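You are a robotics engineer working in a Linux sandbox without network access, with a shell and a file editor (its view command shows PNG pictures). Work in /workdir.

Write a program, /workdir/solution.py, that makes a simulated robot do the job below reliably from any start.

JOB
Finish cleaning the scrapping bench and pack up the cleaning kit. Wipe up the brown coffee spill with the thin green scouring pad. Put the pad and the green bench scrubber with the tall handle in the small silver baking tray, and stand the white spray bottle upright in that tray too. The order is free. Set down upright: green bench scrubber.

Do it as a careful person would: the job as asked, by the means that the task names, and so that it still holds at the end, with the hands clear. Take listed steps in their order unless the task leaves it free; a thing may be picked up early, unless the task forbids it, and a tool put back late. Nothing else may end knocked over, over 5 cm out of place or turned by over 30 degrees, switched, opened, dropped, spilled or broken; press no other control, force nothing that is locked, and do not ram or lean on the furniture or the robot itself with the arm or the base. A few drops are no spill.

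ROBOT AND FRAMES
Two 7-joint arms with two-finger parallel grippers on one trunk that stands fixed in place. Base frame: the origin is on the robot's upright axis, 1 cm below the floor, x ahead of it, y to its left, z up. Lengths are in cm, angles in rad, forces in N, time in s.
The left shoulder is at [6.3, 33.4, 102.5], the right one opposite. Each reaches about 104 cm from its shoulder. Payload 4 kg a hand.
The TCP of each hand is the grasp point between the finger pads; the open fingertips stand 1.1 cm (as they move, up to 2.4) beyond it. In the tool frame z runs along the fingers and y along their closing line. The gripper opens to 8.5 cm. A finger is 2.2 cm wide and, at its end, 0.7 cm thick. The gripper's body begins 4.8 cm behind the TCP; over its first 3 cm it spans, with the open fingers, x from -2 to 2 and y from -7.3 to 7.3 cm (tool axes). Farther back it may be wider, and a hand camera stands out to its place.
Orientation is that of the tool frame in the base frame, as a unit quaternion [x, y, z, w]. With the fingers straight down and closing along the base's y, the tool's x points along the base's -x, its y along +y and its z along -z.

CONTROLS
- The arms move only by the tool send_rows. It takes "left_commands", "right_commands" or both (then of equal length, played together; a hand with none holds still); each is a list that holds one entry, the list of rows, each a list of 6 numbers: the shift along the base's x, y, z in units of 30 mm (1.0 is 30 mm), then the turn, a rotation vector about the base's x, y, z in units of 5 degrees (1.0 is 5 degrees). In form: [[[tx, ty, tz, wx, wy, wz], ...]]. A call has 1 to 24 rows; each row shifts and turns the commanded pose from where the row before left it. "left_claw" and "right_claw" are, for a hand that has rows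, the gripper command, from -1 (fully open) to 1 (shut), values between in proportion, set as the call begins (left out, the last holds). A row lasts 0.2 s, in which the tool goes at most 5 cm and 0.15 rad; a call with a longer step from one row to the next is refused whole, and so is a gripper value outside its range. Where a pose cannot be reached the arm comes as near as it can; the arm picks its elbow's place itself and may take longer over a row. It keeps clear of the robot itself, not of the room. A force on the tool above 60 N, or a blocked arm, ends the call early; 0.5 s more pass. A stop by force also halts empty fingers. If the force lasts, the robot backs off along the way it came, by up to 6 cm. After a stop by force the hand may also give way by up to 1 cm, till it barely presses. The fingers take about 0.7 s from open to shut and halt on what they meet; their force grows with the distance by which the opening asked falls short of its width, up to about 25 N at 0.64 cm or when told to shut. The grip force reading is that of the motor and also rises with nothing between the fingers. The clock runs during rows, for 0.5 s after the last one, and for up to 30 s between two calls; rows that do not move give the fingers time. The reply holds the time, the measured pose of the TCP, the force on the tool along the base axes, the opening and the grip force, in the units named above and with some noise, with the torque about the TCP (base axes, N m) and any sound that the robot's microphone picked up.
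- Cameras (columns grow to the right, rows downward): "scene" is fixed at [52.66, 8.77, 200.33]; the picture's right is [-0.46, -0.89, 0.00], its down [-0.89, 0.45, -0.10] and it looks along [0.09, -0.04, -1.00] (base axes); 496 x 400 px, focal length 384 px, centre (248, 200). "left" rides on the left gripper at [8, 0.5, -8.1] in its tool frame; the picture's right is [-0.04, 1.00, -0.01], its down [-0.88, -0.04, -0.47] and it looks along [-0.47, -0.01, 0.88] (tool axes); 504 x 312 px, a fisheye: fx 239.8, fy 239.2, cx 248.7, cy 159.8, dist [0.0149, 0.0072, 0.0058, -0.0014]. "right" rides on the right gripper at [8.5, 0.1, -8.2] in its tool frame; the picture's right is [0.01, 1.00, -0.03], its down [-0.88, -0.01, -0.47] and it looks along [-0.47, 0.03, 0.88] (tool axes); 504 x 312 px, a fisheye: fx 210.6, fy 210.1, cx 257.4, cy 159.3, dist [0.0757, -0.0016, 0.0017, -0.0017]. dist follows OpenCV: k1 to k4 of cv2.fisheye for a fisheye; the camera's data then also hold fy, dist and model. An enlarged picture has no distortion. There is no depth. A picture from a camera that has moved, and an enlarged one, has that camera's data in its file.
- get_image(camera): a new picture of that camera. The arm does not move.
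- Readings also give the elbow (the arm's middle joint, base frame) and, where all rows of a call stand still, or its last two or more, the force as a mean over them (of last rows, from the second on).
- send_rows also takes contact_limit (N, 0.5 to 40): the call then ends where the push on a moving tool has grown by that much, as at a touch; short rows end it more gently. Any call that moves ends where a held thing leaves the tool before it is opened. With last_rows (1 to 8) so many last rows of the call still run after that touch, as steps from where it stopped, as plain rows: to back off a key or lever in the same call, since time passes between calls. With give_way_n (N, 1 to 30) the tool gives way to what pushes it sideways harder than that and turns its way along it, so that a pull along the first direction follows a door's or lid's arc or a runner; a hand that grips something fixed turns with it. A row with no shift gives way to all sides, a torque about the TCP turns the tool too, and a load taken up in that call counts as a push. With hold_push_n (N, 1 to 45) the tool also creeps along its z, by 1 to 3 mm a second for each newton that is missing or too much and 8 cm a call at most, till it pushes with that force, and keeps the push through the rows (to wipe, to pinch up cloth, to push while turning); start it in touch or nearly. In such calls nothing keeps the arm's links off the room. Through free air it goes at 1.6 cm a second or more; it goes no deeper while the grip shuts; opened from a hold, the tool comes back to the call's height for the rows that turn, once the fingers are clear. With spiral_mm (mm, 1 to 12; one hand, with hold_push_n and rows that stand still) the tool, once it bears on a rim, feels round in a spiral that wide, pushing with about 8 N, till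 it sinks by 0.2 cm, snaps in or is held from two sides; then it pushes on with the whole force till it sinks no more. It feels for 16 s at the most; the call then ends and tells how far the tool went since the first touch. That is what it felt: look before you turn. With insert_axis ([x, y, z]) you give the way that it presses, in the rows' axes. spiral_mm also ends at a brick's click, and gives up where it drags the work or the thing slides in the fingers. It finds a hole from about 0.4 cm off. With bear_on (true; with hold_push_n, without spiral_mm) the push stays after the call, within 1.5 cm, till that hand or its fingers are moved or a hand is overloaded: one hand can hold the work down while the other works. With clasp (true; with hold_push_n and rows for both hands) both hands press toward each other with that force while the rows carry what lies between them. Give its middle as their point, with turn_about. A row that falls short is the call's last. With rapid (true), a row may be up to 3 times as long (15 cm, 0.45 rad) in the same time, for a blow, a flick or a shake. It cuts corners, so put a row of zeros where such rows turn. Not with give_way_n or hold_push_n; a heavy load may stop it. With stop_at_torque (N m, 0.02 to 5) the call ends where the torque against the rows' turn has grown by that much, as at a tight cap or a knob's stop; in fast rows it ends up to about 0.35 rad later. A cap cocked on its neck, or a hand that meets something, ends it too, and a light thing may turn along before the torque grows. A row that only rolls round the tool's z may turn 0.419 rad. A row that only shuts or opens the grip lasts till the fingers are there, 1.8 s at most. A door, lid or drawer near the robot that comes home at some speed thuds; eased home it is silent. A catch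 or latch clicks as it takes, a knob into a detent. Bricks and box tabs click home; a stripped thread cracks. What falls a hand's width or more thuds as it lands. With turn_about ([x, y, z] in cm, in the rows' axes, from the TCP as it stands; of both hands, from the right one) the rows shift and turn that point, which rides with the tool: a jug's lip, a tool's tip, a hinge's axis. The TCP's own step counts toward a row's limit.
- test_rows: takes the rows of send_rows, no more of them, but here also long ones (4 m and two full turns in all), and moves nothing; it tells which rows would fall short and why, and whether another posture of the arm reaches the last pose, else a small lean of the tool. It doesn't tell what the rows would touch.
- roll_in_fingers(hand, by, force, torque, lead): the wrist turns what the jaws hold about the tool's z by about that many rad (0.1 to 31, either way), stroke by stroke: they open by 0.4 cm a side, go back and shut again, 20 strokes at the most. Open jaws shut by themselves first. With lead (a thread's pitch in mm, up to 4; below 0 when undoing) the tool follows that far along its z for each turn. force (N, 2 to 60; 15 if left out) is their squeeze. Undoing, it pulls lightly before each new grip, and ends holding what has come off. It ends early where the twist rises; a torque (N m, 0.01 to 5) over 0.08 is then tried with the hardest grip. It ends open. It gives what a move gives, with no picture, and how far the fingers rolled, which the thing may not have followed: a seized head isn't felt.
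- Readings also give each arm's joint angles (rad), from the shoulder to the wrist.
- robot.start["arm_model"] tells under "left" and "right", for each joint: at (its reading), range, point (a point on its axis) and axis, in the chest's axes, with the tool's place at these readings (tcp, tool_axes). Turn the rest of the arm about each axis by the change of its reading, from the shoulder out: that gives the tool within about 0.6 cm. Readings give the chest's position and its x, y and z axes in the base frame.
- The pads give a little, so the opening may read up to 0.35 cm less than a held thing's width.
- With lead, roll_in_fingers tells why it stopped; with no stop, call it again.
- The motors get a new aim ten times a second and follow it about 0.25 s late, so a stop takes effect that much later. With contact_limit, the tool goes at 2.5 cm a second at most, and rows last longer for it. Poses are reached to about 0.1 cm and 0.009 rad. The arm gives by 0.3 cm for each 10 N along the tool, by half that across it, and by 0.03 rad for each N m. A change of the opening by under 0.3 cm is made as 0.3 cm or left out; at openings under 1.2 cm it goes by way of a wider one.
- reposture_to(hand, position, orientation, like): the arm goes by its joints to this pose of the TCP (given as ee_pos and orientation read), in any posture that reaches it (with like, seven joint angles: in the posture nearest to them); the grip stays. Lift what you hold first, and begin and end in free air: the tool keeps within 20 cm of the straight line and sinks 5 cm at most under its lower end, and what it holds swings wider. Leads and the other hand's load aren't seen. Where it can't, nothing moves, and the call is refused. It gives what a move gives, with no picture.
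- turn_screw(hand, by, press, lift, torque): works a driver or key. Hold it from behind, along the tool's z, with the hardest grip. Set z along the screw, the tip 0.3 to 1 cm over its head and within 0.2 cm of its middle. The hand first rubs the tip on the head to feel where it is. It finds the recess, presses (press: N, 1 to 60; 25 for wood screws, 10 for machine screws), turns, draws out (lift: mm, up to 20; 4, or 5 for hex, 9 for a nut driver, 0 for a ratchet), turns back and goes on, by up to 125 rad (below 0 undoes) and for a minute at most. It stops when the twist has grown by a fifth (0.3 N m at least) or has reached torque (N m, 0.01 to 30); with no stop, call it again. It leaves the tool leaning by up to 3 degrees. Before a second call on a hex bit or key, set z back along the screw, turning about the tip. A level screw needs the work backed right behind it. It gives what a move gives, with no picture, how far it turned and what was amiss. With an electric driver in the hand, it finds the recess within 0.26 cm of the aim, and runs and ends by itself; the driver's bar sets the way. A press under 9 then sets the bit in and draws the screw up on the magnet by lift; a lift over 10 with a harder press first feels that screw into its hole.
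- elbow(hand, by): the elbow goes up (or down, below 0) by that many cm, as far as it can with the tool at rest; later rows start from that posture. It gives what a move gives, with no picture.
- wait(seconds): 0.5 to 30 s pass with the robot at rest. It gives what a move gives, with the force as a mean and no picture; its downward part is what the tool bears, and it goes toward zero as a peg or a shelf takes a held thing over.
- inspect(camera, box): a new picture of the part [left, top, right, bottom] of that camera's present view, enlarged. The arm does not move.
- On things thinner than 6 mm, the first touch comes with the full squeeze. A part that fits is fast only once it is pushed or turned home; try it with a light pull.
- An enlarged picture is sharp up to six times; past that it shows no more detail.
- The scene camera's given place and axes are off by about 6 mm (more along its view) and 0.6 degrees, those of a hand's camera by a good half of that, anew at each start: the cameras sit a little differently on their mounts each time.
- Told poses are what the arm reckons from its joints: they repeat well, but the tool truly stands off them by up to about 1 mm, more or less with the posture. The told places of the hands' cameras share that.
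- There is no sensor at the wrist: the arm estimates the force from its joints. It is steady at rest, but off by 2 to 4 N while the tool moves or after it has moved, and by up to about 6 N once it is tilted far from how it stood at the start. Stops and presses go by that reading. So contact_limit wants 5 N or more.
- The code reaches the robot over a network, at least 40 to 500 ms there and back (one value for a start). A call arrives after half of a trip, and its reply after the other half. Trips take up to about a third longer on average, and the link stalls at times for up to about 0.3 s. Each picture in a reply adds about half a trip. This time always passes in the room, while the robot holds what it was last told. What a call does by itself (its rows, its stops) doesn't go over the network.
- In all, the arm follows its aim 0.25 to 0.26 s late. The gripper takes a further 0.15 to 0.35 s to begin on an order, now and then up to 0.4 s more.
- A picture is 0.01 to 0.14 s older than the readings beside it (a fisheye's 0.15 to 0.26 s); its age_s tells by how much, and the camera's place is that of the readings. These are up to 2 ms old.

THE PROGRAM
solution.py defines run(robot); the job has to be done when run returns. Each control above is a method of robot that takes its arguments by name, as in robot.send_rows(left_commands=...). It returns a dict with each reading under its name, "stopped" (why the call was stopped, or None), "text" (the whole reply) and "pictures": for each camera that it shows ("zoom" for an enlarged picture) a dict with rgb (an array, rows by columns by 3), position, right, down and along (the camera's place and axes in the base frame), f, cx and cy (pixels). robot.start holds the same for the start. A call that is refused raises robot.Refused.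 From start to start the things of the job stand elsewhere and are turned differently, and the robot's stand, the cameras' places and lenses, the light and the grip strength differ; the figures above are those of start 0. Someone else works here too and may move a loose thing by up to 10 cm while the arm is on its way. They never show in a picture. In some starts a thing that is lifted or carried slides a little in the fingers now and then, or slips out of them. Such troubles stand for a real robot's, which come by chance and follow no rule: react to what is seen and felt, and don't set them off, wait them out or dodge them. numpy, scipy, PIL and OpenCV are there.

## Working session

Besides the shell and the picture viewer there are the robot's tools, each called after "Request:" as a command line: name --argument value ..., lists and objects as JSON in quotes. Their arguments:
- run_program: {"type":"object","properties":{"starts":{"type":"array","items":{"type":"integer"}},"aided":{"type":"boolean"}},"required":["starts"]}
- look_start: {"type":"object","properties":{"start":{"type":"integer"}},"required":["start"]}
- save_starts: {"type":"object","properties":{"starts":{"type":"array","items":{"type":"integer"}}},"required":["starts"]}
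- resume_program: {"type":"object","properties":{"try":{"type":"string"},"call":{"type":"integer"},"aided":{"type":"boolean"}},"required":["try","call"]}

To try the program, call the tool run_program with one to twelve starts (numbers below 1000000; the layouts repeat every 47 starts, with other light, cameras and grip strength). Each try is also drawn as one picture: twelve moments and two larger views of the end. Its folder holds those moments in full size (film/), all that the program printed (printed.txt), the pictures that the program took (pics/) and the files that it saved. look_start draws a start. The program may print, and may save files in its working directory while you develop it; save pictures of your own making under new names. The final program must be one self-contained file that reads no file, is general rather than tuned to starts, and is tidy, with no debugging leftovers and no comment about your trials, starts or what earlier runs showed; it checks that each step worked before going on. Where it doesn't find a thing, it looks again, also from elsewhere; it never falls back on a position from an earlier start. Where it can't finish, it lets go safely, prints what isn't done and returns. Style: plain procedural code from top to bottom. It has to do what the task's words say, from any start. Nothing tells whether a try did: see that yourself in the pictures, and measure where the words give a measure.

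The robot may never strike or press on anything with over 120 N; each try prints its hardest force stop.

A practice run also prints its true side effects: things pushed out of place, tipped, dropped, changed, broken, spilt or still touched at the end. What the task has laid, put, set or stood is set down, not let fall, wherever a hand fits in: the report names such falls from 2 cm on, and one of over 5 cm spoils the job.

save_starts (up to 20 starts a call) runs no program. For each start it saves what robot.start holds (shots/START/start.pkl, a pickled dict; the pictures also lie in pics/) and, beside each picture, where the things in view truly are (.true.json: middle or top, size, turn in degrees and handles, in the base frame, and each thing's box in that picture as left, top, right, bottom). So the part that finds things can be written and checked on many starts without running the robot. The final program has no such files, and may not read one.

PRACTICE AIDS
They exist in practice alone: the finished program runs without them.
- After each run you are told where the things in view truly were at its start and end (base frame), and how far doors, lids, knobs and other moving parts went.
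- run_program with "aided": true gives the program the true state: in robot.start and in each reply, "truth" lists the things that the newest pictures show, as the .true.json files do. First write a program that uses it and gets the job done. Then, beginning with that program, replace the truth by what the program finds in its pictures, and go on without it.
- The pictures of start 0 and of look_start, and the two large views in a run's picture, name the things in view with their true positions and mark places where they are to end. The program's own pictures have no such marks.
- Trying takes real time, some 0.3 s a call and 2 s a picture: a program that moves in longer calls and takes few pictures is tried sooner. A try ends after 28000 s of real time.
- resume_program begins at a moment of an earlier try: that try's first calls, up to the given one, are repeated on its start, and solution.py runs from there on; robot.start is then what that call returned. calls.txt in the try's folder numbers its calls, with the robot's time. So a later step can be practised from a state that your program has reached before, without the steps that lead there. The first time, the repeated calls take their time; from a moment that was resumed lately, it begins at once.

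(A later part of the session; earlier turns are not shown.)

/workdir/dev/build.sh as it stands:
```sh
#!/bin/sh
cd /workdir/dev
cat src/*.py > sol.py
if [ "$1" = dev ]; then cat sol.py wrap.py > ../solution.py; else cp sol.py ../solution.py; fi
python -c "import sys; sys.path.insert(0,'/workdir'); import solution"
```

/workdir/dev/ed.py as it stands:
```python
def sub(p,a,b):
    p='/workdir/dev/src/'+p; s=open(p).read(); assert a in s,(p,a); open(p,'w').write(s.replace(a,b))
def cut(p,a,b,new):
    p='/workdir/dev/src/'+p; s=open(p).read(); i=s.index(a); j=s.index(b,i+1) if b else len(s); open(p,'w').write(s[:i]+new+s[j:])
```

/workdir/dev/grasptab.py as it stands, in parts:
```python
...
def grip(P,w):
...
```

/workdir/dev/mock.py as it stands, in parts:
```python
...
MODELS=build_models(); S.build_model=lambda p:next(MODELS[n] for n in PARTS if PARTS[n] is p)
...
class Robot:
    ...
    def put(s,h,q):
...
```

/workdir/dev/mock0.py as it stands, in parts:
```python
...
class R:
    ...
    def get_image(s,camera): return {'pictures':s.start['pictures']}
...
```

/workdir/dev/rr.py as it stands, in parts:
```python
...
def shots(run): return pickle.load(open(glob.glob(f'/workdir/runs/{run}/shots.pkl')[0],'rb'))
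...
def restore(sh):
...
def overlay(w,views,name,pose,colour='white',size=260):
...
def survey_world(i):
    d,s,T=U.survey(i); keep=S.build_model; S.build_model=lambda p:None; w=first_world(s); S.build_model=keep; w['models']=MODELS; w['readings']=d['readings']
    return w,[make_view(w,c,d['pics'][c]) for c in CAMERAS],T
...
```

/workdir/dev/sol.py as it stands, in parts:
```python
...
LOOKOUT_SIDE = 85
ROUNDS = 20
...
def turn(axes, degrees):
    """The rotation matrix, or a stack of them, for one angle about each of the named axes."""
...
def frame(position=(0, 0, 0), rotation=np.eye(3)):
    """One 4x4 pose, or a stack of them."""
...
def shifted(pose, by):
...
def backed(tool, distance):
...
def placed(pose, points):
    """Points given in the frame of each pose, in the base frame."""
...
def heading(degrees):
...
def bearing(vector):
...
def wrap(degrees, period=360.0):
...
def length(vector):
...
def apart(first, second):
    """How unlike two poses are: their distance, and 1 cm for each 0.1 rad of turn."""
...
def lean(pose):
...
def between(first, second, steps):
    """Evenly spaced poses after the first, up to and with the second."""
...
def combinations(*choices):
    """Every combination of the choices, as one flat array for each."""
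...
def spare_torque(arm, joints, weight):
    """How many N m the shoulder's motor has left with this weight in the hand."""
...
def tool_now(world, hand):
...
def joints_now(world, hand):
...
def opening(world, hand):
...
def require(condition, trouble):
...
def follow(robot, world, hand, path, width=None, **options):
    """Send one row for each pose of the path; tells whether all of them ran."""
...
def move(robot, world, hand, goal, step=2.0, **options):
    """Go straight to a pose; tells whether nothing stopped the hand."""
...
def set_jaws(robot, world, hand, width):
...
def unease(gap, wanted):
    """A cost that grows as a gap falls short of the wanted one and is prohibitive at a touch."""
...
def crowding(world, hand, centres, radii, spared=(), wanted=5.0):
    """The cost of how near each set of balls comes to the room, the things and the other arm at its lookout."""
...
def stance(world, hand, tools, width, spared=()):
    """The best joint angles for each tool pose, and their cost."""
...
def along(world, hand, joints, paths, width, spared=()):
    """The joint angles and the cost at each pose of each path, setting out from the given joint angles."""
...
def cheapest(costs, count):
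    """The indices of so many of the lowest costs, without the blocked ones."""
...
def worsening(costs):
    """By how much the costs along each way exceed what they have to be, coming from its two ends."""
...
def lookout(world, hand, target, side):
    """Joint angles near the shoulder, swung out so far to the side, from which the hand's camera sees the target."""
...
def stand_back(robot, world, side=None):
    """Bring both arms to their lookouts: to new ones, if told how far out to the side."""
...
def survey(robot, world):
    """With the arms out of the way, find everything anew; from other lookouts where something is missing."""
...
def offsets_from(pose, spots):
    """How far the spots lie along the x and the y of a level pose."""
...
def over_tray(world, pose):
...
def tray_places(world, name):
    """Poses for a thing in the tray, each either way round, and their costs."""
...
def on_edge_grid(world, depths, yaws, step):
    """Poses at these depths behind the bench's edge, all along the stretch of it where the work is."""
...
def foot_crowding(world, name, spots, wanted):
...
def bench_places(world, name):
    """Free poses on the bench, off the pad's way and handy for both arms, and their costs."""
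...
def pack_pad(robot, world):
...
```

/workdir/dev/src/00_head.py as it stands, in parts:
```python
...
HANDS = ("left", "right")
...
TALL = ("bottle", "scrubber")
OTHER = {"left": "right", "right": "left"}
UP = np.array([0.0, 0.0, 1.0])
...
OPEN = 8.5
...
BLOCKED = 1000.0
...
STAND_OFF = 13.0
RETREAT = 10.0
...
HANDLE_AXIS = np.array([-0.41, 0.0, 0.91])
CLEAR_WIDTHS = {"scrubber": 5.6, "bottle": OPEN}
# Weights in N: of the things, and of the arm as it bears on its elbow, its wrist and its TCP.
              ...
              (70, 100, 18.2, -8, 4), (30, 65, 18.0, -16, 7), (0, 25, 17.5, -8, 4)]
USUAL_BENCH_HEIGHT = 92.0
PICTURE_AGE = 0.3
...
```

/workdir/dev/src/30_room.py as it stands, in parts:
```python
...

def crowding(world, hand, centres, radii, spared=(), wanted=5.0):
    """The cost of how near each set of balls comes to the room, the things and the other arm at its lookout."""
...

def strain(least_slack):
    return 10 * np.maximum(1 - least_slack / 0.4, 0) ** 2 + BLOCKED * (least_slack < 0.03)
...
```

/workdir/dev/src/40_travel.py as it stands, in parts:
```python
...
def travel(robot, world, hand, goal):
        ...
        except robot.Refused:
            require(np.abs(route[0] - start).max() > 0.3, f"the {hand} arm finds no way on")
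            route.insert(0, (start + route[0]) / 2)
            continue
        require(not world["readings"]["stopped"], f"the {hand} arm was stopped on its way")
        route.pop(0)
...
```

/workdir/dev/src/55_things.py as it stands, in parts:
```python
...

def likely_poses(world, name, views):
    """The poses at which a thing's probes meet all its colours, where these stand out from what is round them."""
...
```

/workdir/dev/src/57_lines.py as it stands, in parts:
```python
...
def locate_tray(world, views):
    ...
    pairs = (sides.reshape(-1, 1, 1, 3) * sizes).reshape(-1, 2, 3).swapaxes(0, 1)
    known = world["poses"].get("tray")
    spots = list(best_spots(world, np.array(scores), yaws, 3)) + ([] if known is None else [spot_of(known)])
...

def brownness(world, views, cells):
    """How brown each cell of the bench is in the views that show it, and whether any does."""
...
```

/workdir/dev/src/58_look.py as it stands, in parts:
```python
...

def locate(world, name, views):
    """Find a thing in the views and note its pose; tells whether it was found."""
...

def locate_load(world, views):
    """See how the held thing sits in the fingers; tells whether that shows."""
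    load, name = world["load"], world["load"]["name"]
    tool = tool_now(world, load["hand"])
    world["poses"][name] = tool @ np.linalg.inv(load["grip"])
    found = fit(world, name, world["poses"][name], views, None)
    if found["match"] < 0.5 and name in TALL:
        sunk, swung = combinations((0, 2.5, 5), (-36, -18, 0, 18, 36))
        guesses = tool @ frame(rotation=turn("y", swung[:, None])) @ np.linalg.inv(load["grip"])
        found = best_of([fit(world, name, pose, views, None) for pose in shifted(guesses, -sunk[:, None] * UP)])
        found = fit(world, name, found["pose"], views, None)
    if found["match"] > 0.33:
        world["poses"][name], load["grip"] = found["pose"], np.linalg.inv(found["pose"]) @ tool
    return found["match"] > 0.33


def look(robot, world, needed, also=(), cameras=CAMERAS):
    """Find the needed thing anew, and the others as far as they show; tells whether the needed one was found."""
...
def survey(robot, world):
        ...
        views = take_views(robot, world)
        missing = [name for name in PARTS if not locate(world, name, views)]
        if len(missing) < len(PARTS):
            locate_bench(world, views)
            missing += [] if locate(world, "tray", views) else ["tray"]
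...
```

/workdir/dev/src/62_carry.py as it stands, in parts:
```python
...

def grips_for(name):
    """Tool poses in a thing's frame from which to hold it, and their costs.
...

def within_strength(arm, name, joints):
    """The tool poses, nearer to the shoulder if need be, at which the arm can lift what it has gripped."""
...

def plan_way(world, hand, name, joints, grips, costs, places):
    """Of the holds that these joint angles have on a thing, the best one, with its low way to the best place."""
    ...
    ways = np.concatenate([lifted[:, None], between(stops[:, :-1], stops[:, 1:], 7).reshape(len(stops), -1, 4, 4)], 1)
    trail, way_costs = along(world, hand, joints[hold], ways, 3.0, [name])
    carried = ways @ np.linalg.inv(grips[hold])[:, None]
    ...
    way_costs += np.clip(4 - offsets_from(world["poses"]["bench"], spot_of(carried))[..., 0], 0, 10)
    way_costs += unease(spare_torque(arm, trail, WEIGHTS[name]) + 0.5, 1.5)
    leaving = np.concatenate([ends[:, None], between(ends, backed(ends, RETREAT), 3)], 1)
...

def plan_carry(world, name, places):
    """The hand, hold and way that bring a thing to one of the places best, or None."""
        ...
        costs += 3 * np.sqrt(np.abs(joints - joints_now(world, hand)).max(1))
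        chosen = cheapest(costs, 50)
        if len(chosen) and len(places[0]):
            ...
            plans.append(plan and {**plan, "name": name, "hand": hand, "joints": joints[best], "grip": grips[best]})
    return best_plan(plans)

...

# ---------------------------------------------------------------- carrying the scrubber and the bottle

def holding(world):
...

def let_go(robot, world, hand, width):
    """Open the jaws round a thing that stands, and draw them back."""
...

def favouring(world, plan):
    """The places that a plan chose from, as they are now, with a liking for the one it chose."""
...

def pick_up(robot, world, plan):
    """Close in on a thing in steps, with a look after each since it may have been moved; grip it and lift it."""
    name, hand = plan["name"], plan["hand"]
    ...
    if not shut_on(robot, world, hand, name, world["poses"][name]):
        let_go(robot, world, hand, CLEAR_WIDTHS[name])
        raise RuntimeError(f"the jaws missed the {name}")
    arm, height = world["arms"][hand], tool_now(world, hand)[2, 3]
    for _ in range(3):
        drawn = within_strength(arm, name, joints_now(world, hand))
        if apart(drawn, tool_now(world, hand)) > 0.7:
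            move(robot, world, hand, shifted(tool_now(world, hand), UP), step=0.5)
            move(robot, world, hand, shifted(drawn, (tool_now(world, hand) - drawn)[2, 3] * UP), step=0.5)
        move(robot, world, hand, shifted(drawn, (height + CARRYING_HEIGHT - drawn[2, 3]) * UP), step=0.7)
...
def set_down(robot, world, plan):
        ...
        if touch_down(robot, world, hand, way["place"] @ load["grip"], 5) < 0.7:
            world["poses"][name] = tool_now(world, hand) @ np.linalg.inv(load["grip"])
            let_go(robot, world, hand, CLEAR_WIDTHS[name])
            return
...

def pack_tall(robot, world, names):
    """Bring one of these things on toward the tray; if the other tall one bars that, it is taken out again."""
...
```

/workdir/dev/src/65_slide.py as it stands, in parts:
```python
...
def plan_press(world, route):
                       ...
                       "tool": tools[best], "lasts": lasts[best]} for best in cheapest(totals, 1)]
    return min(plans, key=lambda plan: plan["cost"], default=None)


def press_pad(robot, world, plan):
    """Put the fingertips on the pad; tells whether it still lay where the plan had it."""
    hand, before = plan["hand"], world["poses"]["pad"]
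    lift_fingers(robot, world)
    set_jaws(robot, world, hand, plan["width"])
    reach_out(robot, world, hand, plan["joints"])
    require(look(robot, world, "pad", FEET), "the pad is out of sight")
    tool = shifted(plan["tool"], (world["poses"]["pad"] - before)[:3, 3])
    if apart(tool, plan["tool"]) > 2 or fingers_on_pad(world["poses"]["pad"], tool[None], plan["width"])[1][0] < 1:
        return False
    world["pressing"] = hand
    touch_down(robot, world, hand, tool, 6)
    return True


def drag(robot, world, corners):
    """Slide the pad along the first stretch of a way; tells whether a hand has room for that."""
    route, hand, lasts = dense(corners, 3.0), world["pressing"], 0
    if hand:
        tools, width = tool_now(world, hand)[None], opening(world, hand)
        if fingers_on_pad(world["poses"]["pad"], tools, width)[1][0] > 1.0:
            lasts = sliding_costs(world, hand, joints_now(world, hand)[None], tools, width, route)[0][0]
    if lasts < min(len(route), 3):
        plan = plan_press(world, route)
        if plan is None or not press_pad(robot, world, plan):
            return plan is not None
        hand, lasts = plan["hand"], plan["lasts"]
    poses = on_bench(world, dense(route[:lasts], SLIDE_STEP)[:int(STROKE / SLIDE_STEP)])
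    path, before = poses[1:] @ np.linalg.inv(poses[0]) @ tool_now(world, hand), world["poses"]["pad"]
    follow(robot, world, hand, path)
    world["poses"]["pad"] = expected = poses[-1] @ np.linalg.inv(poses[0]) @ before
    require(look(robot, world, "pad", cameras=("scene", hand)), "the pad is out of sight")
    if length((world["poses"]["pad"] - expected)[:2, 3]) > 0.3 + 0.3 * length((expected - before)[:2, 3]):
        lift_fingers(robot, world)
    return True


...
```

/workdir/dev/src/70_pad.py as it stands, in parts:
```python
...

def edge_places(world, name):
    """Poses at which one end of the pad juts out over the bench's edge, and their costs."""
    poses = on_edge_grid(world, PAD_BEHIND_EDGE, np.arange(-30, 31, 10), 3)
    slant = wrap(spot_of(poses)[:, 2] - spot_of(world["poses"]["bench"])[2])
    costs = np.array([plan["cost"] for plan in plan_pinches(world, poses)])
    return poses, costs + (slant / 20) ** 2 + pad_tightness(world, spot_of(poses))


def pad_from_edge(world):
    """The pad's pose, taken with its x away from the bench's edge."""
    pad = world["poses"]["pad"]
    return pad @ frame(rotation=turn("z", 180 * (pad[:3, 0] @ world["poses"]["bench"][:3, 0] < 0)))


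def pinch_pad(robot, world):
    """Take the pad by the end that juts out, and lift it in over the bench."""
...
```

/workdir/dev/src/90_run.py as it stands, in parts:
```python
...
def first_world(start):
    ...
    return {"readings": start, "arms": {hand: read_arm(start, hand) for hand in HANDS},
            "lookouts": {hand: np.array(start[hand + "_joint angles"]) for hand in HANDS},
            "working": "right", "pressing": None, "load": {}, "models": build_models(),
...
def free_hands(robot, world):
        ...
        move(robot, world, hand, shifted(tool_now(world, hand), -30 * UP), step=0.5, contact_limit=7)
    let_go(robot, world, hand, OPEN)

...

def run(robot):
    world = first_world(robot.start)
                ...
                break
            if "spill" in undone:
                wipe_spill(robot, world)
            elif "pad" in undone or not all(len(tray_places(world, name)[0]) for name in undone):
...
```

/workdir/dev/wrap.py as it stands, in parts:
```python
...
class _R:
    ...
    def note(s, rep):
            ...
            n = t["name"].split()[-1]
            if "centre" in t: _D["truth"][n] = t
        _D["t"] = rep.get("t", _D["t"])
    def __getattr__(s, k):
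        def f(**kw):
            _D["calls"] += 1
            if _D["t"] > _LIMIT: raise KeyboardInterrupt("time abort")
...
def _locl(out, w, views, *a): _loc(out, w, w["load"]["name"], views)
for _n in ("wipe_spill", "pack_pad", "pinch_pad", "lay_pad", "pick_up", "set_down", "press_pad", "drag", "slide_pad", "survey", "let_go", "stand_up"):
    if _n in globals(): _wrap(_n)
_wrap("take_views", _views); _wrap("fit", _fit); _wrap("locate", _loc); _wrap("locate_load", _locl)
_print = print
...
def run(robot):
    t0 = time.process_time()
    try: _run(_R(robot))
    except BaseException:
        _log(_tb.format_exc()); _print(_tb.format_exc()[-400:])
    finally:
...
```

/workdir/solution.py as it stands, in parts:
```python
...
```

```bash
cd /workdir/dev; python - <<'E'
from ed import *
# tray
cut('57_lines.py','    known = world["poses"].get("tray")','def brownness','''    spots, known = best_spots(world, np.array(scores), yaws, 3), world["poses"].get("tray")
    if known is not None:
        spots = np.vstack([spot_of(known), spots])
        spots[:, 2] = spots[0, 2] + wrap(spots[:, 2] - spots[0, 2], 180)
    pose, _ = max((onto_contrast(world, views, spot, pairs, 3.5) for spot in spots), key=lambda found: found[1])
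    pose, clarity = onto_contrast(world, views, spot_of(pose), pairs, 2.1)
    moved = known is not None and apart(known, pose) > 1.2
    if clarity < (0.32 if moved else 0.24):
        return False
    world["poses"]["tray"] = pose if known is None or moved else between(known, pose, 2)[0]
    return True


''')
# tipped things
cut('55_things.py','def likely_poses',None,'''def likely_poses(world, name, views, tipping=(0, 0)):
    """The poses at which a thing, tipped so far about its x and y, best meets all its colours."""
    model, yaws, scores = world["models"][name], np.arange(0, 360, 12), 1.0
    skin = model["skin"] @ turn("xy", tipping).T
    resting = frame(-np.append(skin.mean(0)[:2], skin[:, 2].min()), turn("xy", tipping))
    for colour in np.unique(model["probe colours"]):
        probes, fields = placed(resting, model["probes"][model["probe colours"] == colour]), {}
        for height in np.unique(probes[:, 2].round()):
            field = sum(np.nan_to_num(from_above(world, view, view["maps"][colour], height)) for view in views)
            fields[height] = cv2.GaussianBlur(field, (0, 0), 0.6) - 0.8 * cv2.GaussianBlur(field, (0, 0), 6)
        fields = [fields[height] for height in probes[:, 2].round()]
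        scores = scores * np.clip([gathered(fields, probes @ turn("z", yaw).T) for yaw in yaws], 0, None)
    spots = best_spots(world, scores, yaws, 6)
    return on_bench(world, [*spots, spots[0] + 180 * UP]) @ resting

''')
cut('58_look.py','def locate(world','def locate_load','''def fit_standing(world, name, pose, views):
    return fit(world, name, on_bench(world, spot_of(pose)), views, TRAY_FLOOR * over_tray(world, pose))


def locate(world, name, views):
    """Find a thing in the views and note its pose; tells whether it was found."""
    if name == "tray":
        return locate_tray(world, views)
    if world["load"].get("name") == name:
        return locate_load(world, views)
    known = world["poses"].get(name)
    if known is not None and lean(known) > FALLEN and locate_freely(world, name, views, [known], 0.4):
        return True
    found, least = best_of([fit_standing(world, name, pose, views) for pose in likely_poses(world, name, views)]), 0.4
    if known is not None:
        unmoved = fit_standing(world, name, known, views)
        if unmoved["evidence"] + 12 > found["evidence"]:
            found, least = unmoved, 0.33
    leaning = fit(world, name, found["pose"], views, None)
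    if (lean(leaning["pose"]) > LEVEL and leaning["match"] > found["match"] + 0.05
            and leaning["evidence"] > found["evidence"] + 15):
        return locate_freely(world, name, views, [leaning["pose"]], 0.4)
    if found["match"] > 0.48:
        world["setup"], world["doubt"] = found["setup"], found["doubt"] + np.diag(SETUP_DRIFT ** 2)
    if found["match"] > least:
        world["poses"][name] = found["pose"]
    return found["match"] > least


def locate_freely(world, name, views, guesses, least):
    """Find a thing near one of the guessed poses, however it leans; tells whether it matches well enough."""
    found = best_of([fit(world, name, pose, views, None) for pose in guesses])
    found = best_of([found, fit(world, name, found["pose"], views, None)])
    if found["match"] > least:
        world["poses"][name] = found["pose"]
    return found["match"] > least


def locate_fallen(world, name, views):
    guesses = np.concatenate([likely_poses(world, name, views, tipping)[:3] for tipping in TIPPINGS])
    return locate_freely(world, name, views, guesses, 0.42)


''')
cut('58_look.py','def locate_load','def look(','''def locate_load(world, views):
    """See how the held thing sits in the fingers; tells whether that shows."""
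    load, name = world["load"], world["load"]["name"]
    tool, held = tool_now(world, load["hand"]), np.linalg.inv(load["grip"])
    world["poses"][name] = tool @ held
    found = locate_freely(world, name, views, [tool @ held], 0.5)
    if not found and name in TALL:
        sunk, swung = combinations((0, 2.5, 5), (-36, -18, 0, 18, 36))
        guesses = shifted(tool @ frame(rotation=turn("y", swung[:, None])) @ held, -sunk[:, None] * UP)
        found = locate_freely(world, name, views, guesses, 0.33)
    load["grip"] = np.linalg.inv(world["poses"][name]) @ tool
    return found


''')
sub('58_look.py','''        missing = [name for name in PARTS if not locate(world, name, views)]
''','''        missing = [name for name in PARTS if not locate(world, name, views)]
        missing = [name for name in missing if not (name in world["poses"] and locate_fallen(world, name, views))]
''')
sub('00_head.py','USUAL_BENCH_HEIGHT =','''# A thing counts as level up to one lean and as fallen from another; the ways in which it may have tipped.
LEVEL = 4.5
FALLEN = 9.0
TIPPINGS = [(92, 0), (-92, 0), (60, 0), (-60, 0), (22, 0), (-22, 0), (0, 20), (0, -20), (0, -90)]
USUAL_BENCH_HEIGHT =''')
# travel
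sub('40_travel.py','''            require(np.abs(route[0] - start).max() > 0.3, f"the {hand} arm finds no way on")
            route.insert(0, (start + route[0]) / 2)
            continue
''','''            if np.abs(route[0] - start).max() > 0.3:
                route.insert(0, (start + route[0]) / 2)
                continue
            follow(robot, world, hand, tools[1:], contact_limit=15)
''')
# let go
cut('62_carry.py','def let_go','def favouring','''def let_go(robot, world, hand):
    """Draw the hand back from a thing that stands, the jaws only just open: wide jaws can hook the trigger."""
    world["load"] = {}
    set_jaws(robot, world, hand, min(opening(world, hand) + 1.6, OPEN))
    move(robot, world, hand, backed(tool_now(world, hand), RETREAT), step=1.2)


''')
sub('62_carry.py','let_go(robot, world, hand, CLEAR_WIDTHS[name])','let_go(robot, world, hand)')
sub('90_run.py','let_go(robot, world, hand, OPEN)','''let_go(robot, world, hand)
    views = take_views(robot, world)
    if not locate(world, load["name"], views):
        locate_fallen(world, load["name"], views)''')
sub('62_carry.py','''            let_go(robot, world, hand)
            return
''','''            let_go(robot, world, hand)
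            require(look(robot, world, name, cameras=("scene", hand)), f"the {name} did not stay standing")
            return
''')
sub('62_carry.py','''def pick_up(robot, world, plan):
    """Close in on a thing in steps, with a look after each since it may have been moved; grip it and lift it."""''','''def take_hold(robot, world, plan):
    """Close in on a thing in steps, with a look after each since it may have been moved, and grip it."""''')
sub('62_carry.py','''        raise RuntimeError(f"the jaws missed the {name}")
''','''        raise RuntimeError(f"the jaws missed the {name}")


def lift(robot, world):
    """Lift the held thing; where it is too heavy at arm's length, it is first drawn nearer."""
    hand, name = world["load"]["hand"], world["load"]["name"]
''')
sub('62_carry.py','''    pick_up(robot, world, plan)
''','''    take_hold(robot, world, plan)
    lift(robot, world)
''')
cut('62_carry.py','def plan_carry','        chosen = cheapest(costs, 50)','''def approaches(world, hand, name):
    """For each hold on a thing: the joint angles in front of it and at it, and the cost of closing in."""
    grips, liking = grips_for(name)
    tools, width = world["poses"][name] @ grips, CLEAR_WIDTHS[name]
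    joints, costs = stance(world, hand, backed(tools, STAND_OFF), width)
    trail, entering = along(world, hand, joints, between(backed(tools, STAND_OFF), tools, 4), width, [name])
    costs += liking + entering.max(1) + 3 * np.sqrt(np.abs(joints - joints_now(world, hand)).max(1))
    return joints, trail[:, -1], costs


def plan_carry(world, name, places):
    """The hand, hold and way that bring a thing to one of the places best, or None."""
    grips, plans = grips_for(name)[0], []
    tools = world["poses"][name] @ grips
    for hand in HANDS:
        joints, gripping, costs = approaches(world, hand, name)
        drawn = within_strength(world["arms"][hand], name, gripping)
        trail, drawing = along(world, hand, gripping, between(tools, drawn, 2), 3.0, [name])
        distance = length((drawn - tools)[:, :3, 3])
        drawing = drawing.max(1) + foot_crowding(world, name, spot_of(drawn @ np.linalg.inv(grips)), 3.0)
        costs += distance + (distance > 0.5) * drawing
''')
sub('62_carry.py','''def plan_way(''','''def carrying_costs(world, hand, name, joints, ways, grips):
    """The joint angles and the cost at each tool pose of each way, with a thing held in that way's grip."""
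    trail, costs = along(world, hand, joints, ways, 3.0, [name])
    carried = ways @ np.linalg.inv(grips)[:, None]
    costs += crowding(world, hand, placed(carried, world["models"][name]["skin"]), 0, [name, "bench", "tray", "pad"])
    return trail, costs + np.clip(4 - offsets_from(world["poses"]["bench"], spot_of(carried))[..., 0], 0, 10)


def plan_way(''')
cut('62_carry.py','    trail, way_costs = along(world, hand, joints[hold], ways','    way_costs += unease(spare_torque','''    trail, way_costs = carrying_costs(world, hand, name, joints[hold], ways, grips[hold])
''')
sub('62_carry.py','''# ---------------------------------------------------------------- carrying the scrubber and the bottle
''','''def raising_path(world, name, change, count):
    """Poses by which a fallen thing comes upright, its foot staying down, while its spot changes so much."""
    pose, skin = world["poses"][name], world["models"][name]["skin"]
    poses = between(pose, on_bench(world, spot_of(pose) + change), count)
    floor = placed(pose, skin)[:, 2].min() + 0.5
    return shifted(poses, (floor - placed(poses, skin)[..., 2].min(-1))[..., None] * UP)


def plan_raising(world, name):
    """The hand, hold and change of spot with which a fallen thing is best stood up again, or None."""
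    grips, pose, plans = grips_for(name)[0], world["poses"][name], []
    for hand, arm in world["arms"].items():
        joints, gripping, costs = approaches(world, hand, name)
        hold, swing, drawn = combinations(cheapest(costs, 8), np.arange(-150, 151, 30), (0, 6, 12, 20, 30))
        if len(hold):
            change = drawn[:, None] * heading(bearing(arm["shoulder"] - pose[:3, 3])) + swing[:, None] * UP
            ways = raising_path(world, name, change, 12) @ grips[hold, None]
            trail, way_costs = carrying_costs(world, hand, name, gripping[hold], ways, grips[hold])
            costs = costs[hold] + way_costs.max(1) + unease(spare_torque(arm, trail[:, -1], WEIGHTS[name]), 2.5)
            costs += np.abs(swing) / 20 + drawn / 2 + (drawn > 0) * foot_crowding(world, name, spot_of(pose) + change, 3)
            plans += [{"cost": costs[best], "name": name, "hand": hand, "joints": joints[hold[best]],
                       "grip": grips[hold[best]], "change": change[best]} for best in cheapest(costs, 1)]
    return best_plan(plans)


# ---------------------------------------------------------------- carrying the scrubber and the bottle
''')
sub('62_carry.py','''def pack_tall(''','''def stand_up(robot, world, name):
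    plan = plan_raising(world, name)
    require(plan, f"no hand can raise the {name}")
    take_hold(robot, world, plan)
    follow(robot, world, plan["hand"], raising_path(world, name, plan["change"], 48) @ world["load"]["grip"])
    set_down(robot, world, {"name": name, "places": bench_places, "place": world["poses"][name]})


def pack_tall(''')
sub('90_run.py','''            if "spill" in undone:
''','''            fallen = [name for name in TALL if lean(world["poses"][name]) > FALLEN]
            if fallen:
                stand_up(robot, world, fallen[attempt % len(fallen)])
            elif "spill" in undone:
''')
# pad
cut('65_slide.py','def press_pad','    poses = on_bench(world, dense(route[:lasts]','''def press_pad(robot, world, plan):
    """Put the fingertips on the pad, if it still lies where the plan had it."""
    hand, before = plan["hand"], world["poses"]["pad"]
    lift_fingers(robot, world)
    set_jaws(robot, world, hand, plan["width"])
    reach_out(robot, world, hand, plan["joints"])
    require(look(robot, world, "pad", FEET), "the pad is out of sight")
    tool = shifted(plan["tool"], (world["poses"]["pad"] - before)[:3, 3])
    if apart(tool, plan["tool"]) < 2 and fingers_on_pad(world["poses"]["pad"], tool[None], plan["width"])[1][0] > 1.2:
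        world["pressing"] = hand
        touch_down(robot, world, hand, tool, 6)
        require(look(robot, world, "pad", cameras=("scene", hand)), "the pad is out of sight")


def hold_lasts(world, route):
    """For how many spots of the pad's route the fingers can stay on it as they are."""
    hand = world["pressing"]
    if hand:
        tools, width = tool_now(world, hand)[None], opening(world, hand)
        if fingers_on_pad(world["poses"]["pad"], tools, width)[1][0] > 1.0:
            return sliding_costs(world, hand, joints_now(world, hand)[None], tools, width, route)[0][0]
    return 0


def drag(robot, world, corners):
    """Slide the pad along the first stretch of a way; tells whether a hand has room for that."""
    route = dense(corners, 3.0)
    if hold_lasts(world, route) < min(len(route), 3):
        plan = plan_press(world, route)
        if plan is None:
            return False
        press_pad(robot, world, plan)
    hand, lasts = world["pressing"], hold_lasts(world, route)
    if lasts < 2 or length((spot_of(world["poses"]["pad"]) - route[0])[:2]) > 2:
        return True
''')
sub('65_slide.py','    return min(plans, key=lambda plan: plan["cost"], default=None)','    return best_plan(plans)')
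cut('70_pad.py','def edge_places','def pad_from_edge','''def edge_places(world, name):
    """Poses at which one end of the pad juts out over the bench's edge, and their costs.

    A pose costs more where the pad cannot be pinched at one next to it, or at its own if that is near.
    """
    slants = np.arange(-30, 31, 10)
    poses, present = on_edge_grid(world, PAD_BEHIND_EDGE, slants, 3), pad_from_edge(world)
    own, *costs = [plan["cost"] for plan in plan_pinches(world, np.concatenate([[present], poses]))]
    costs = np.reshape(costs, (-1, len(slants)))
    costs = costs + np.minimum(ndimage.maximum_filter(costs, 3), BLOCKED) / 100 + (slants / 20) ** 2
    costs = costs.ravel() + BLOCKED * (own >= BLOCKED) * (apart(poses, present) < 2.5)
    return poses, costs + pad_tightness(world, spot_of(poses))


''')
s=open('wrap.py').read()
s=s.replace('"pick_up",','"take_hold",').replace('_wrap("locate_load", _locl)','_wrap("locate_fallen", _loc)')
s=s.replace('''            if "centre" in t: _D["truth"][n] = t
''','''            if "centre" in t:
                o, w = _D["truth"].get(n), _D["world"]; _D["truth"][n] = t
                if o and w and n in FEET and n != w["load"].get("name") and not (n == "pad" and w["pressing"]) and length(np.subtract(o["centre"], t["centre"])) > 0.35:
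                    _log("MOVED", n, _f(np.subtract(t["centre"], o["centre"])), t.get("tilt"))
''')
open('wrap.py','w').write(s)
E
time ./mk.sh "range(0,30,3)" "[0,1]"
```

```text
0/0 t261 cpu8 pics96 drag82 gap1.2  | pad:l bot:r22 scr:r Done
6/0 t278 cpu7 pics100 drag86 gap1.2  | pad:l scr:l bot:r90 Done
12/0 t301 cpu9 pics94 drag95 gap0.6  | pad:l scr:r bot:r90 Done
18/0 t274 cpu7 pics93 drag74 gap1.2  | pad:l bot:l149 scr:r Done
24/0 t259 cpu8 pics93 drag74 gap1.2  | pad:l scr:l bot:r127 Done
0/1 t261 cpu8 pics88 drag91 gap1.2 scr0.3 | pad:l bot:r172 scr:r Done
6/1 t240 cpu6 pics88 drag70 gap1.2  | pad:l bot:r82 scr:l Done
12/1 t301 cpu12 pics93 drag85 gap0.6  | pad:l scr:r bot:r75 Done
18/1 t274 cpu7 pics93 drag80 gap1.2  | pad:l bot:l149 scr:r Done
24/1 t240 cpu7 pics90 drag81 gap1.2  | pad:l scr:l bot:r82 Done
3/0 t280 cpu9 pics91 drag71 gap1.2  | pad:r bot:r22 scr:r Done
9/0 t248 cpu6 pics89 drag65 gap1.2  | pad:l bot:l97 scr:r Done
15/0 t312 cpu10 pics98 drag89 gap0.5  | pad:r scr:r bot:r105 Done
21/0 t289 cpu8 pics95 drag88 gap1.2 bot0.7 slide0.6 LIMIT0.0 | pad:l bot:r142 scr:l Done
27/0 t280 cpu8 pics92 drag88 gap1.2  | pad:r scr:l bot:l97 Done
3/1 t265 cpu7 pics83 drag72 gap1.2  | pad:r scr:r bot:r90 Done
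9/1 t258 cpu7 pics96 drag68 gap1.2  | pad:l bot:l22 scr:r Done
15/1 t311 cpu9 pics101 drag89 gap1.2  | pad:r scr:r bot:r142 Done
21/1 t234 cpu7 pics87 drag77 gap1.2  | pad:l bot:r172 scr:l Done
27/1 t275 cpu7 pics85 drag73 gap1.2 bot1.0 | pad:l bot:l172 scr:l Done
real	1m22.055s
user	2m35.314s
sys	0m3.298s
```

```bash
cd /workdir/dev; cat > t10.py <<'E'
from rr import *
import time
f0=S.fit; L=[]
def f(*a): r=f0(*a); L.append(r); return r
S.fit=f
for run,ks in (('015_start21',(14,15,16,17)),('015_start10',(19,20,21,22))):
    sh=shots(run)
    for k in ks:
        w,v=restore(sh[k]); L.clear(); t=time.time(); ok=locate_fallen(w,'bottle',v); b=best_of(L); T=sh[k]['truth']['bottle']
        print(run,k,ok,'%.2f %.0f'%(b['match'],b['evidence']),placed(b['pose'],[(-.3,0,13.5)])[0]-T['centre'],'%.0f %.0f'%(lean(b['pose']),wrap(spot_of(b['pose'])[2]-T['yaw'])),'%.1fs'%(time.time()-t))
        if k==14: cv2.imwrite('/tmp/v.png',overlay(w,v,'bottle',b['pose'],'white',220)); p=plan_raising(w,'bottle'); print(p and (p['cost'],p['hand'],p['change']))
E
python t10.py; cat > t11.py <<'E'
from mock import *
g=np.random.default_rng(1); res=[]
for i in range(30):
    R=Robot(i); w=first_world(R.start); w['poses'].update(R.P); w['setup'][18]=R.z; w['readings']=R.r
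    for h in HANDS: w['lookouts'][h]=lookout(w,h,w['middle'],85); R.put(h,w['lookouts'][h])
    w['poses']['pad']=R.P['tray']
    for k in range(4):
        for _ in range(99):
            s=g.uniform(0,.8); sp=spot_of(R.P['bottle'])*(1-s)+spot_of(R.P['tray'])*s; sp[2]=g.uniform(0,360)
            p=on_bench(w,sp,2.9)@frame(rotation=turn('x',g.choice([91,-91]))); sk=placed(p,MODELS['bottle']['skin']); d=offsets_from(R.P['bench'],sk)[:,0]
            if d.max()<60 and d.mean()>2 and crowding(w,'left',sk[None],0,['bottle','bench','pad'],.3)[0]<1: break
        w['poses']['bottle']=p; pl=plan_raising(w,'bottle'); neck=placed(p,[(0,0,18.3)])[0]
        res.append((min(length((neck-a['shoulder'])[:2]) for a in w['arms'].values()),offsets_from(R.P['bench'],neck)[0],pl['cost'] if pl else 999,min(approaches(w,h,'bottle')[2].min() for h in HANDS)))
res=np.array(res); print((res[:,2]<999).mean(),np.median(res[:,2])); r=res[res[:,2]==999]; print(r[np.argsort(r[:,0])][:,[0,1,3]].astype(int).tolist())
E
python t11.py
```

```text
015_start21 14 True 0.64 207 [-0.22 -0.01  0.39] 91 0 3.1s
None
015_start21 15 True 0.63 206 [-0.2   0.03  0.46] 91 0 3.5s
015_start21 16 True 0.66 224 [-0.34  0.08  0.55] 90 0 3.2s
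015_start21 17 True 0.64 209 [-0.34  0.08  0.51] 91 -0 3.1s
015_start10 19 False 0.16 -31 [ 16.67 -17.27 103.82] 22 -37 3.1s
015_start10 20 False 0.20 -14 [ 10.41 -18.33  95.9 ] 53 -166 2.9s
015_start10 21 False 0.19 -24 [ 14.41 -16.53 101.01] 16 -74 3.1s
015_start10 22 False 0.17 -42 [ 15.6  -16.62 103.76] 17 -35 3.3s
0.5416666666666666 37.06828783657856
[[50, 11, 1808], [58, 14, 1124], [64, 28, 2343], [67, 28, 1233], [67, 31, 3127], [69, 29, 1973], [70, 27, 1629], [71, 49, 1634], [72, 33, 1639], [72, 50, 1631], [73, 31, 1630], [74, 32, 1633], [74, 34, 1632], [75, 35, 2238], [76, 42, 2792], [77, 38, 1631], [77, 34, 1636], [78, 34, 3135], [78, 37, 1633], [79, 33, 1631], [80, 46, 2793], [81, 40, 2240], [81, 37, 1631], [82, 43, 1631], [82, 44, 1631], [82, 48, 6766], [83, 45, 5692], [83, 45, 1606], [83, 48, 1605], [83, 45, 1631], [83, 36, 1630], [83, 43, 1634], [84, 45, 10197], [84, 40, 4208], [84, 46, 2811], [86, 48, 2216], [86, 49, 2220], [87, 49, 5299], [88, 48, 2789], [88, 42, 2808], [88, 41, 5391], [88, 49, 9356], [88, 47, 2239], [89, 46, 2238], [89, 45, 3342], [89, 49, 2239], [90, 47, 2241], [90, 49, 2241], [90, 51, 2789], [91, 47, 2789], [92, 49, 2807], [94, 46, 9226], [94, 46, 5928], [94, 53, 3150], [98, 52, 4693]]
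```

View /tmp/v.png

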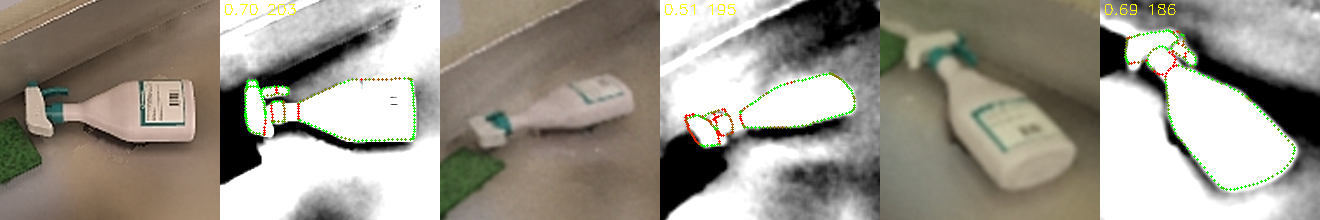

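```bash
cd /workdir/dev; python - <<'E'
from ed import *
sub('00_head.py','CLEAR_WIDTHS = {"scrubber": 5.6, "bottle": OPEN}','CLEAR_WIDTH = 6.0')
sub('62_carry.py','CLEAR_WIDTHS[name]','CLEAR_WIDTH')
cut('62_carry.py','def grips_for','def within_strength','''def grips_for(name, fallen=False):
    """Tool poses in a thing's frame from which to hold it, and their costs; a fallen thing is held from more sides.

    The hold is near the fingertips, since the fingers curl round what lies deeper between them.
    """
    if name == "bottle":
        holds = [(angle, *hold[2:]) for hold in (FALLEN_NECK_HOLDS if fallen else NECK_HOLDS)
                 for angle in np.arange(-180, 180, 7.5) if hold[0] <= abs(angle) <= hold[1]]
        azimuth, height, pitch, costs = np.array(holds).T
        grips = backed(frame(height[:, None] * UP, aim(azimuth, pitch)), 0.95)
    else:
        azimuth, pitch = combinations(np.arange(0, 360, 10), np.arange(-45, 61, 15) if fallen else (8, 20, 35, 50))
        fingers = aim(azimuth, pitch)[:, :, 2]
        closing = np.cross(fingers, HANDLE_AXIS)
        across = length(closing)
        closing /= across[:, None]
        points = HANDLE_TOP - np.interp(across, (0.65, 0.85), (4.0, 6.5))[:, None] * HANDLE_AXIS
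        grips = backed(frame(points, np.stack([np.cross(closing, fingers), closing, fingers], -1)), 1.15)
        grips, costs = grips[across > 0.65], (((pitch - 20) / 30) ** 2 + 8 * (1 - across))[across > 0.65]
    if fallen:
        return np.concatenate([grips, grips @ frame(rotation=turn("z", 180))]), np.append(costs, costs + 10)
    return grips, costs


''')
sub('00_head.py','''# A thing counts as level''','''FALLEN_NECK_HOLDS = [(45 + max(pitch, 0) * 0.7, 140, 18.8, pitch, abs(pitch) / 8) for pitch in range(-42, 50, 13)]
# A thing counts as level''')
cut('62_carry.py','def approaches','    joints, costs = stance(world, hand, backed(tools, STAND_OFF)','''def approaches(world, hand, name, grips, liking):
    """For each hold on a thing: the joint angles in front of it and at it, and the cost of closing in."""
    tools, width = world["poses"][name] @ grips, CLEAR_WIDTH
''')
sub('62_carry.py','grips, plans = grips_for(name)[0], []','(grips, liking), plans = grips_for(name), []')
sub('62_carry.py','approaches(world, hand, name)','approaches(world, hand, name, grips, liking)')
cut('62_carry.py','def raising_path','# ---------------------------------------------------------------- carrying the','''def low_path(world, name, goal, count):
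    """Poses that lead a thing to a goal while its lowest point stays down."""
    pose, skin = world["poses"][name], world["models"][name]["skin"]
    poses, floor = between(pose, goal, count), placed(pose, skin)[:, 2].min() + 0.6
    return shifted(poses, (floor - placed(poses, skin)[..., 2].min(-1))[..., None] * UP)


def raising_goals(world, name, shoulder):
    """Poses to which a fallen thing can be brought, upright or else only nearer to a shoulder, and their costs."""
    pose, skin = world["poses"][name], world["models"][name]["skin"]
    swing, drawn = combinations(np.arange(-150, 151, 30), (0, 6, 12, 20, 28))
    shift = drawn[:, None] * heading(bearing(shoulder - pose[:3, 3]))
    neck = frame(placed(pose, [15 * UP])[0])
    upright = on_bench(world, spot_of(pose) + shift + swing[:, None] * UP)
    lying = neck @ frame(shift, turn("z", swing[:, None] / 3)) @ np.linalg.inv(neck) @ pose
    goals = np.concatenate([upright, lying[drawn > 0]])
    costs = np.append(np.abs(swing) / 20 + drawn / 2, (150 + np.abs(swing) / 10 - 2 * drawn)[drawn > 0])
    swept = placed(low_path(world, name, goals, 8), skin)
    brushing = crowding({**world, "poses": {"tray": world["poses"]["tray"]}}, None, swept, 1.5, wanted=2.0).max(1)
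    depth = offsets_from(world["poses"]["bench"], swept[:, -1].mean(1))[:, 0]
    return goals, costs + (np.append(drawn, drawn[drawn > 0]) > 0) * (brushing + unease(depth - 8, 8))


def plan_raising(world, name):
    """The hand, hold and goal with which a fallen thing is best stood up again or drawn nearer, or None."""
    (grips, liking), plans = grips_for(name, fallen=True), []
    grazing = supposing(world, "bench", shifted(world["poses"]["bench"], -1.1 * UP))
    for hand, arm in world["arms"].items():
        joints, gripping, costs = approaches(grazing, hand, name, grips, liking)
        goals, goal_costs = raising_goals(world, name, arm["shoulder"])
        hold, goal = combinations(cheapest(costs, 12), cheapest(goal_costs, len(goals)))
        if len(hold):
            ways = low_path(world, name, goals[goal], 10) @ grips[hold, None]
            trail, way_costs = carrying_costs(grazing, hand, name, gripping[hold], ways, grips[hold])
            lifting = unease(spare_torque(arm, trail[:, -1], WEIGHTS[name]), 2.5) * (goals[goal, 2, 2] > 0.99)
            costs = costs[hold] + goal_costs[goal] + way_costs.max(1) + lifting
            plans += [{"cost": costs[best], "name": name, "hand": hand, "joints": joints[hold[best]],
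                       "grip": grips[hold[best]], "place": goals[goal[best]]} for best in cheapest(costs, 1)]
    return best_plan(plans)


''')
sub('62_carry.py','''    brushing = crowding({**world, "poses": {"tray": world["poses"]["tray"]}}, None, swept, 1.5, wanted=2.0).max(1)
''','''    brushing = unease(box_gaps(world, "tray", swept).min((0, 2, 3)) - 1.5, 2.0)
''')
cut('30_room.py','def crowding','def strain','''def box_gaps(world, name, points):
    """For each of the boxes of a thing or a piece of furniture, how far outside of it the points are."""
    inverse = np.linalg.inv(world["poses"][name]).astype(np.float32)
    local = inverse[:3, :3] @ points.reshape(-1, 3).T.astype(np.float32) + inverse[:3, 3:]
    gaps = []
    for low, high in np.array(BOXES[name], np.float32)[..., None]:
        outside = np.maximum(low - local, local - high)
        gaps.append(np.sqrt((np.maximum(outside, 0) ** 2).sum(0)) + np.minimum(outside.max(0), 0))
    return np.reshape(gaps, (len(gaps), *points.shape[:-1]))


def crowding(world, hand, centres, radii, spared=(), wanted=5.0):
    """The cost of how near each set of balls comes to the room, the things and the other arm at its lookout."""
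    other, centres, radii = OTHER[hand], np.float32(centres), np.float32(radii)
    others, other_radii = map(np.float32, balls(world["arms"][other], world["lookouts"][other], OPEN))
    flat = centres.reshape(-1, 3).T
    squares = (others ** 2).sum(1)[:, None] - 2 * others @ flat + (flat ** 2).sum(0)
    distance = (np.sqrt(np.abs(squares)) - other_radii[:, None]).min(0).reshape(centres.shape[:-1])
    cost = unease((distance - radii).min(-1) - 3.0, wanted).astype(float)
    for name in sorted(set(world["poses"]) - set(spared)):
        cost += unease((box_gaps(world, name, centres) - radii).min(-1), wanted).sum(0)
    return cost


''')
cut('62_carry.py','def stand_up','def pack_tall','''def stand_up(robot, world, name):
    """Stand a fallen thing up on the bench, or draw it nearer for that."""
    plan = plan_raising(world, name)
    require(plan, f"no hand can raise the {name}")
    take_hold(robot, world, plan)
    hand, grip = plan["hand"], world["load"]["grip"]
    follow(robot, world, hand, low_path(world, name, plan["place"], 48) @ grip)
    if lean(plan["place"]) < LEVEL:
        set_down(robot, world, {**plan, "places": bench_places})
    else:
        move(robot, world, hand, shifted(tool_now(world, hand), -0.4 * UP))
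        let_go(robot, world, hand)


''')
sub('62_carry.py','''    world["load"] = {}
    set_jaws(robot, world, hand, min(opening''','''    load, world["load"] = world["load"], {}
    if load:
        world["poses"][load["name"]] = tool_now(world, hand) @ np.linalg.inv(load["grip"])
    set_jaws(robot, world, hand, min(opening''')
sub('62_carry.py','''            world["poses"][name] = tool_now(world, hand) @ np.linalg.inv(load["grip"])
            let_go''','''            let_go''')
E
sed -i "s/min(approaches(w,h,'bottle')\[2\].min() for h in HANDS)/min(approaches(supposing(w,'bench',shifted(w['poses']['bench'],-1.1*UP)),h,'bottle',*grips_for('bottle',True))[2].min() for h in HANDS)/; s/np.median(res\[:,2\])/(res[:,2]<100).mean()/" t11.py; time python t11.py
```

```text
0.8833333333333333 0.8333333333333334
[[50, 11, 1824], [58, 14, 22], [67, 28, 1577], [69, 29, 22], [71, 36, 20], [87, 49, 18], [88, 42, 11], [90, 47, 17], [90, 51, 1395], [92, 49, 1394], [94, 46, 1134], [94, 46, 1053], [94, 53, 2669], [98, 52, 1140]]
real	0m56.593s
user	1m40.398s
sys	0m4.048s
```

```bash
cd /workdir/dev; python - <<'E'
from ed import *
sub('62_carry.py','''    brushing = unease(box_gaps(world, "tray", swept).min((0, 2, 3)) - 1.5, 2.0)
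''','''    brushing = unease(box_gaps(world, "tray", swept).min((0, 3)) - 1.0, 2.0)
    brushing = worsening(brushing).max(1) + brushing[:, -1]
''')
sub('62_carry.py','goal_costs[goal] + way_costs.max(1) + lifting','goal_costs[goal] + worsening(way_costs).max(1) + way_costs[:, 3:].max(1) + lifting')
E
python t11.py; ./build.sh dev; python - <<'E'
s=open('/workdir/solution.py').read()
s=s.replace("    try: _run(_R(robot))","""    if not robot.start.get('pictures'):
        robot.start['pictures']=robot.get_image(camera='scene')['pictures']; _log('resumed', list(robot.start))
    try: _run(_R(robot))""")
w=open('wrap.py').read().replace("    try: _run(_R(robot))","""    if not robot.start.get('pictures'):
        robot.start['pictures']=robot.get_image(camera='scene')['pictures']; _log('resumed')
    try: _run(_R(robot))""")
open('wrap.py','w').write(w)
E
grep -n "name in world\[\"poses\"\] and locate_fallen" src/58_look.py
```

```text
0.9166666666666666 0.8416666666666667
[[50, 11, 1824], [67, 28, 1577], [71, 36, 20], [87, 49, 18], [90, 51, 1395], [92, 49, 1394], [94, 46, 1134], [94, 46, 1053], [94, 53, 2669], [98, 52, 1140]]
81:        missing = [name for name in missing if not (name in world["poses"] and locate_fallen(world, name, views))]
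```

```bash
cd /workdir/dev; python - <<'E'
from ed import *
cut('90_run.py','def run(robot)',None,'''def next_step(robot, world, undone):
    fallen = [name for name in TALL if lean(world["poses"][name]) > FALLEN]
    if fallen:
        stand_up(robot, world, fallen)
    elif "spill" in undone:
        wipe_spill(robot, world)
    elif "pad" in undone or not all(len(tray_places(world, name)[0]) for name in undone):
        pack_pad(robot, world)
    else:
        pack_tall(robot, world, undone)


def run(robot):
    world = first_world(robot.start)
    undone, failed_surveys = ["spill", "pad", *TALL], 0
    for attempt in range(ROUNDS):
        try:
            free_hands(robot, world)
            stand_back(robot, world, None if "bench" in world["poses"] else LOOKOUT_SIDE)
            missing = survey(robot, world)
            failed_surveys = failed_surveys + 1 if missing else 0
            require(not missing, "not found: " + ", ".join(missing))
            note_stretch(world)
            undone = left_to_do(world)
            if not undone or attempt >= ROUNDS - 4:
                break
            next_step(robot, world, undone)
        except (RuntimeError, robot.Refused) as trouble:
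            print("Trouble:", trouble)
            if failed_surveys > 1:
                break
    for name in undone:
        print("Not done:", "the spill is not wiped up" if name == "spill" else f"the {name} is not packed in the tray")
    if not undone:
        print("Done: the spill is wiped up and the kit stands in the tray.")
''')
sub('62_carry.py','''def stand_up(robot, world, name):
    """Stand a fallen thing up on the bench, or draw it nearer for that."""
    plan = plan_raising(world, name)
    require(plan, f"no hand can raise the {name}")
    take_hold(robot, world, plan)
    hand, grip = plan["hand"], world["load"]["grip"]
''','''def stand_up(robot, world, names):
    """Stand one of these fallen things up on the bench, or draw it nearer for that."""
    plan = best_plan([plan_raising(world, name) for name in names])
    require(plan, f"no hand can raise the {names[0]}")
    take_hold(robot, world, plan)
    name, hand, grip = plan["name"], plan["hand"], world["load"]["grip"]
''')
E
cat > drop.py <<'E'

_LIMIT = 420
_drops = []
def wipe_spill(robot, world):
    g = np.random.default_rng(int(abs(world["poses"]["tray"][0, 3]) * 7) + len(_drops))
    if len(_drops) >= 2: raise KeyboardInterrupt("test over")
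    name = TALL[len(_drops)]; _drops.append(name)
    plan = plan_carry(world, name, bench_places(world, name))
    take_hold(robot, world, plan); lift(robot, world); h = plan["hand"]; st = plan["stops"]
    path = np.concatenate([*map(steps, st[:-1], st[1:])]); follow(robot, world, h, path[:int(len(path) * g.uniform(.4, .9)) + 1])
    T = tool_now(world, h); P = T @ np.linalg.inv(world["load"]["grip"])
    depth = offsets_from(world["poses"]["bench"], spot_of(P))[0]
    sign = g.choice([-1, 1]) if depth > 30 else -np.sign(P[:3, 1] @ world["poses"]["bench"][:3, 0])
    R = Rotation.from_rotvec(P[:3, 0] * np.radians(sign * (24 if name == "bottle" else 55))).as_matrix()
    goal = frame(T[:3, 3] - (1 if name == "bottle" else 5) * UP, R @ T[:3, :3])
    if along(world, h, joints_now(world, h)[None], between(T, goal, 5)[None], 3.0, [name])[1].max() < 100: move(robot, world, h, goal)
    set_jaws(robot, world, h, 5.0); move(robot, world, h, backed(tool_now(world, h), 5)); set_jaws(robot, world, h, 0)
    raise RuntimeError("test drop " + name)
E
./build.sh dev; cat drop.py >> ../solution.py; sed -i 's/_tb.format_exc()\[-400:\]/_tb.format_exc()[-400:] if "Keyb" not in _tb.format_exc() else _tb.format_exc()[-12:]/' wrap.py ../solution.py
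```

```text
(no output)
```

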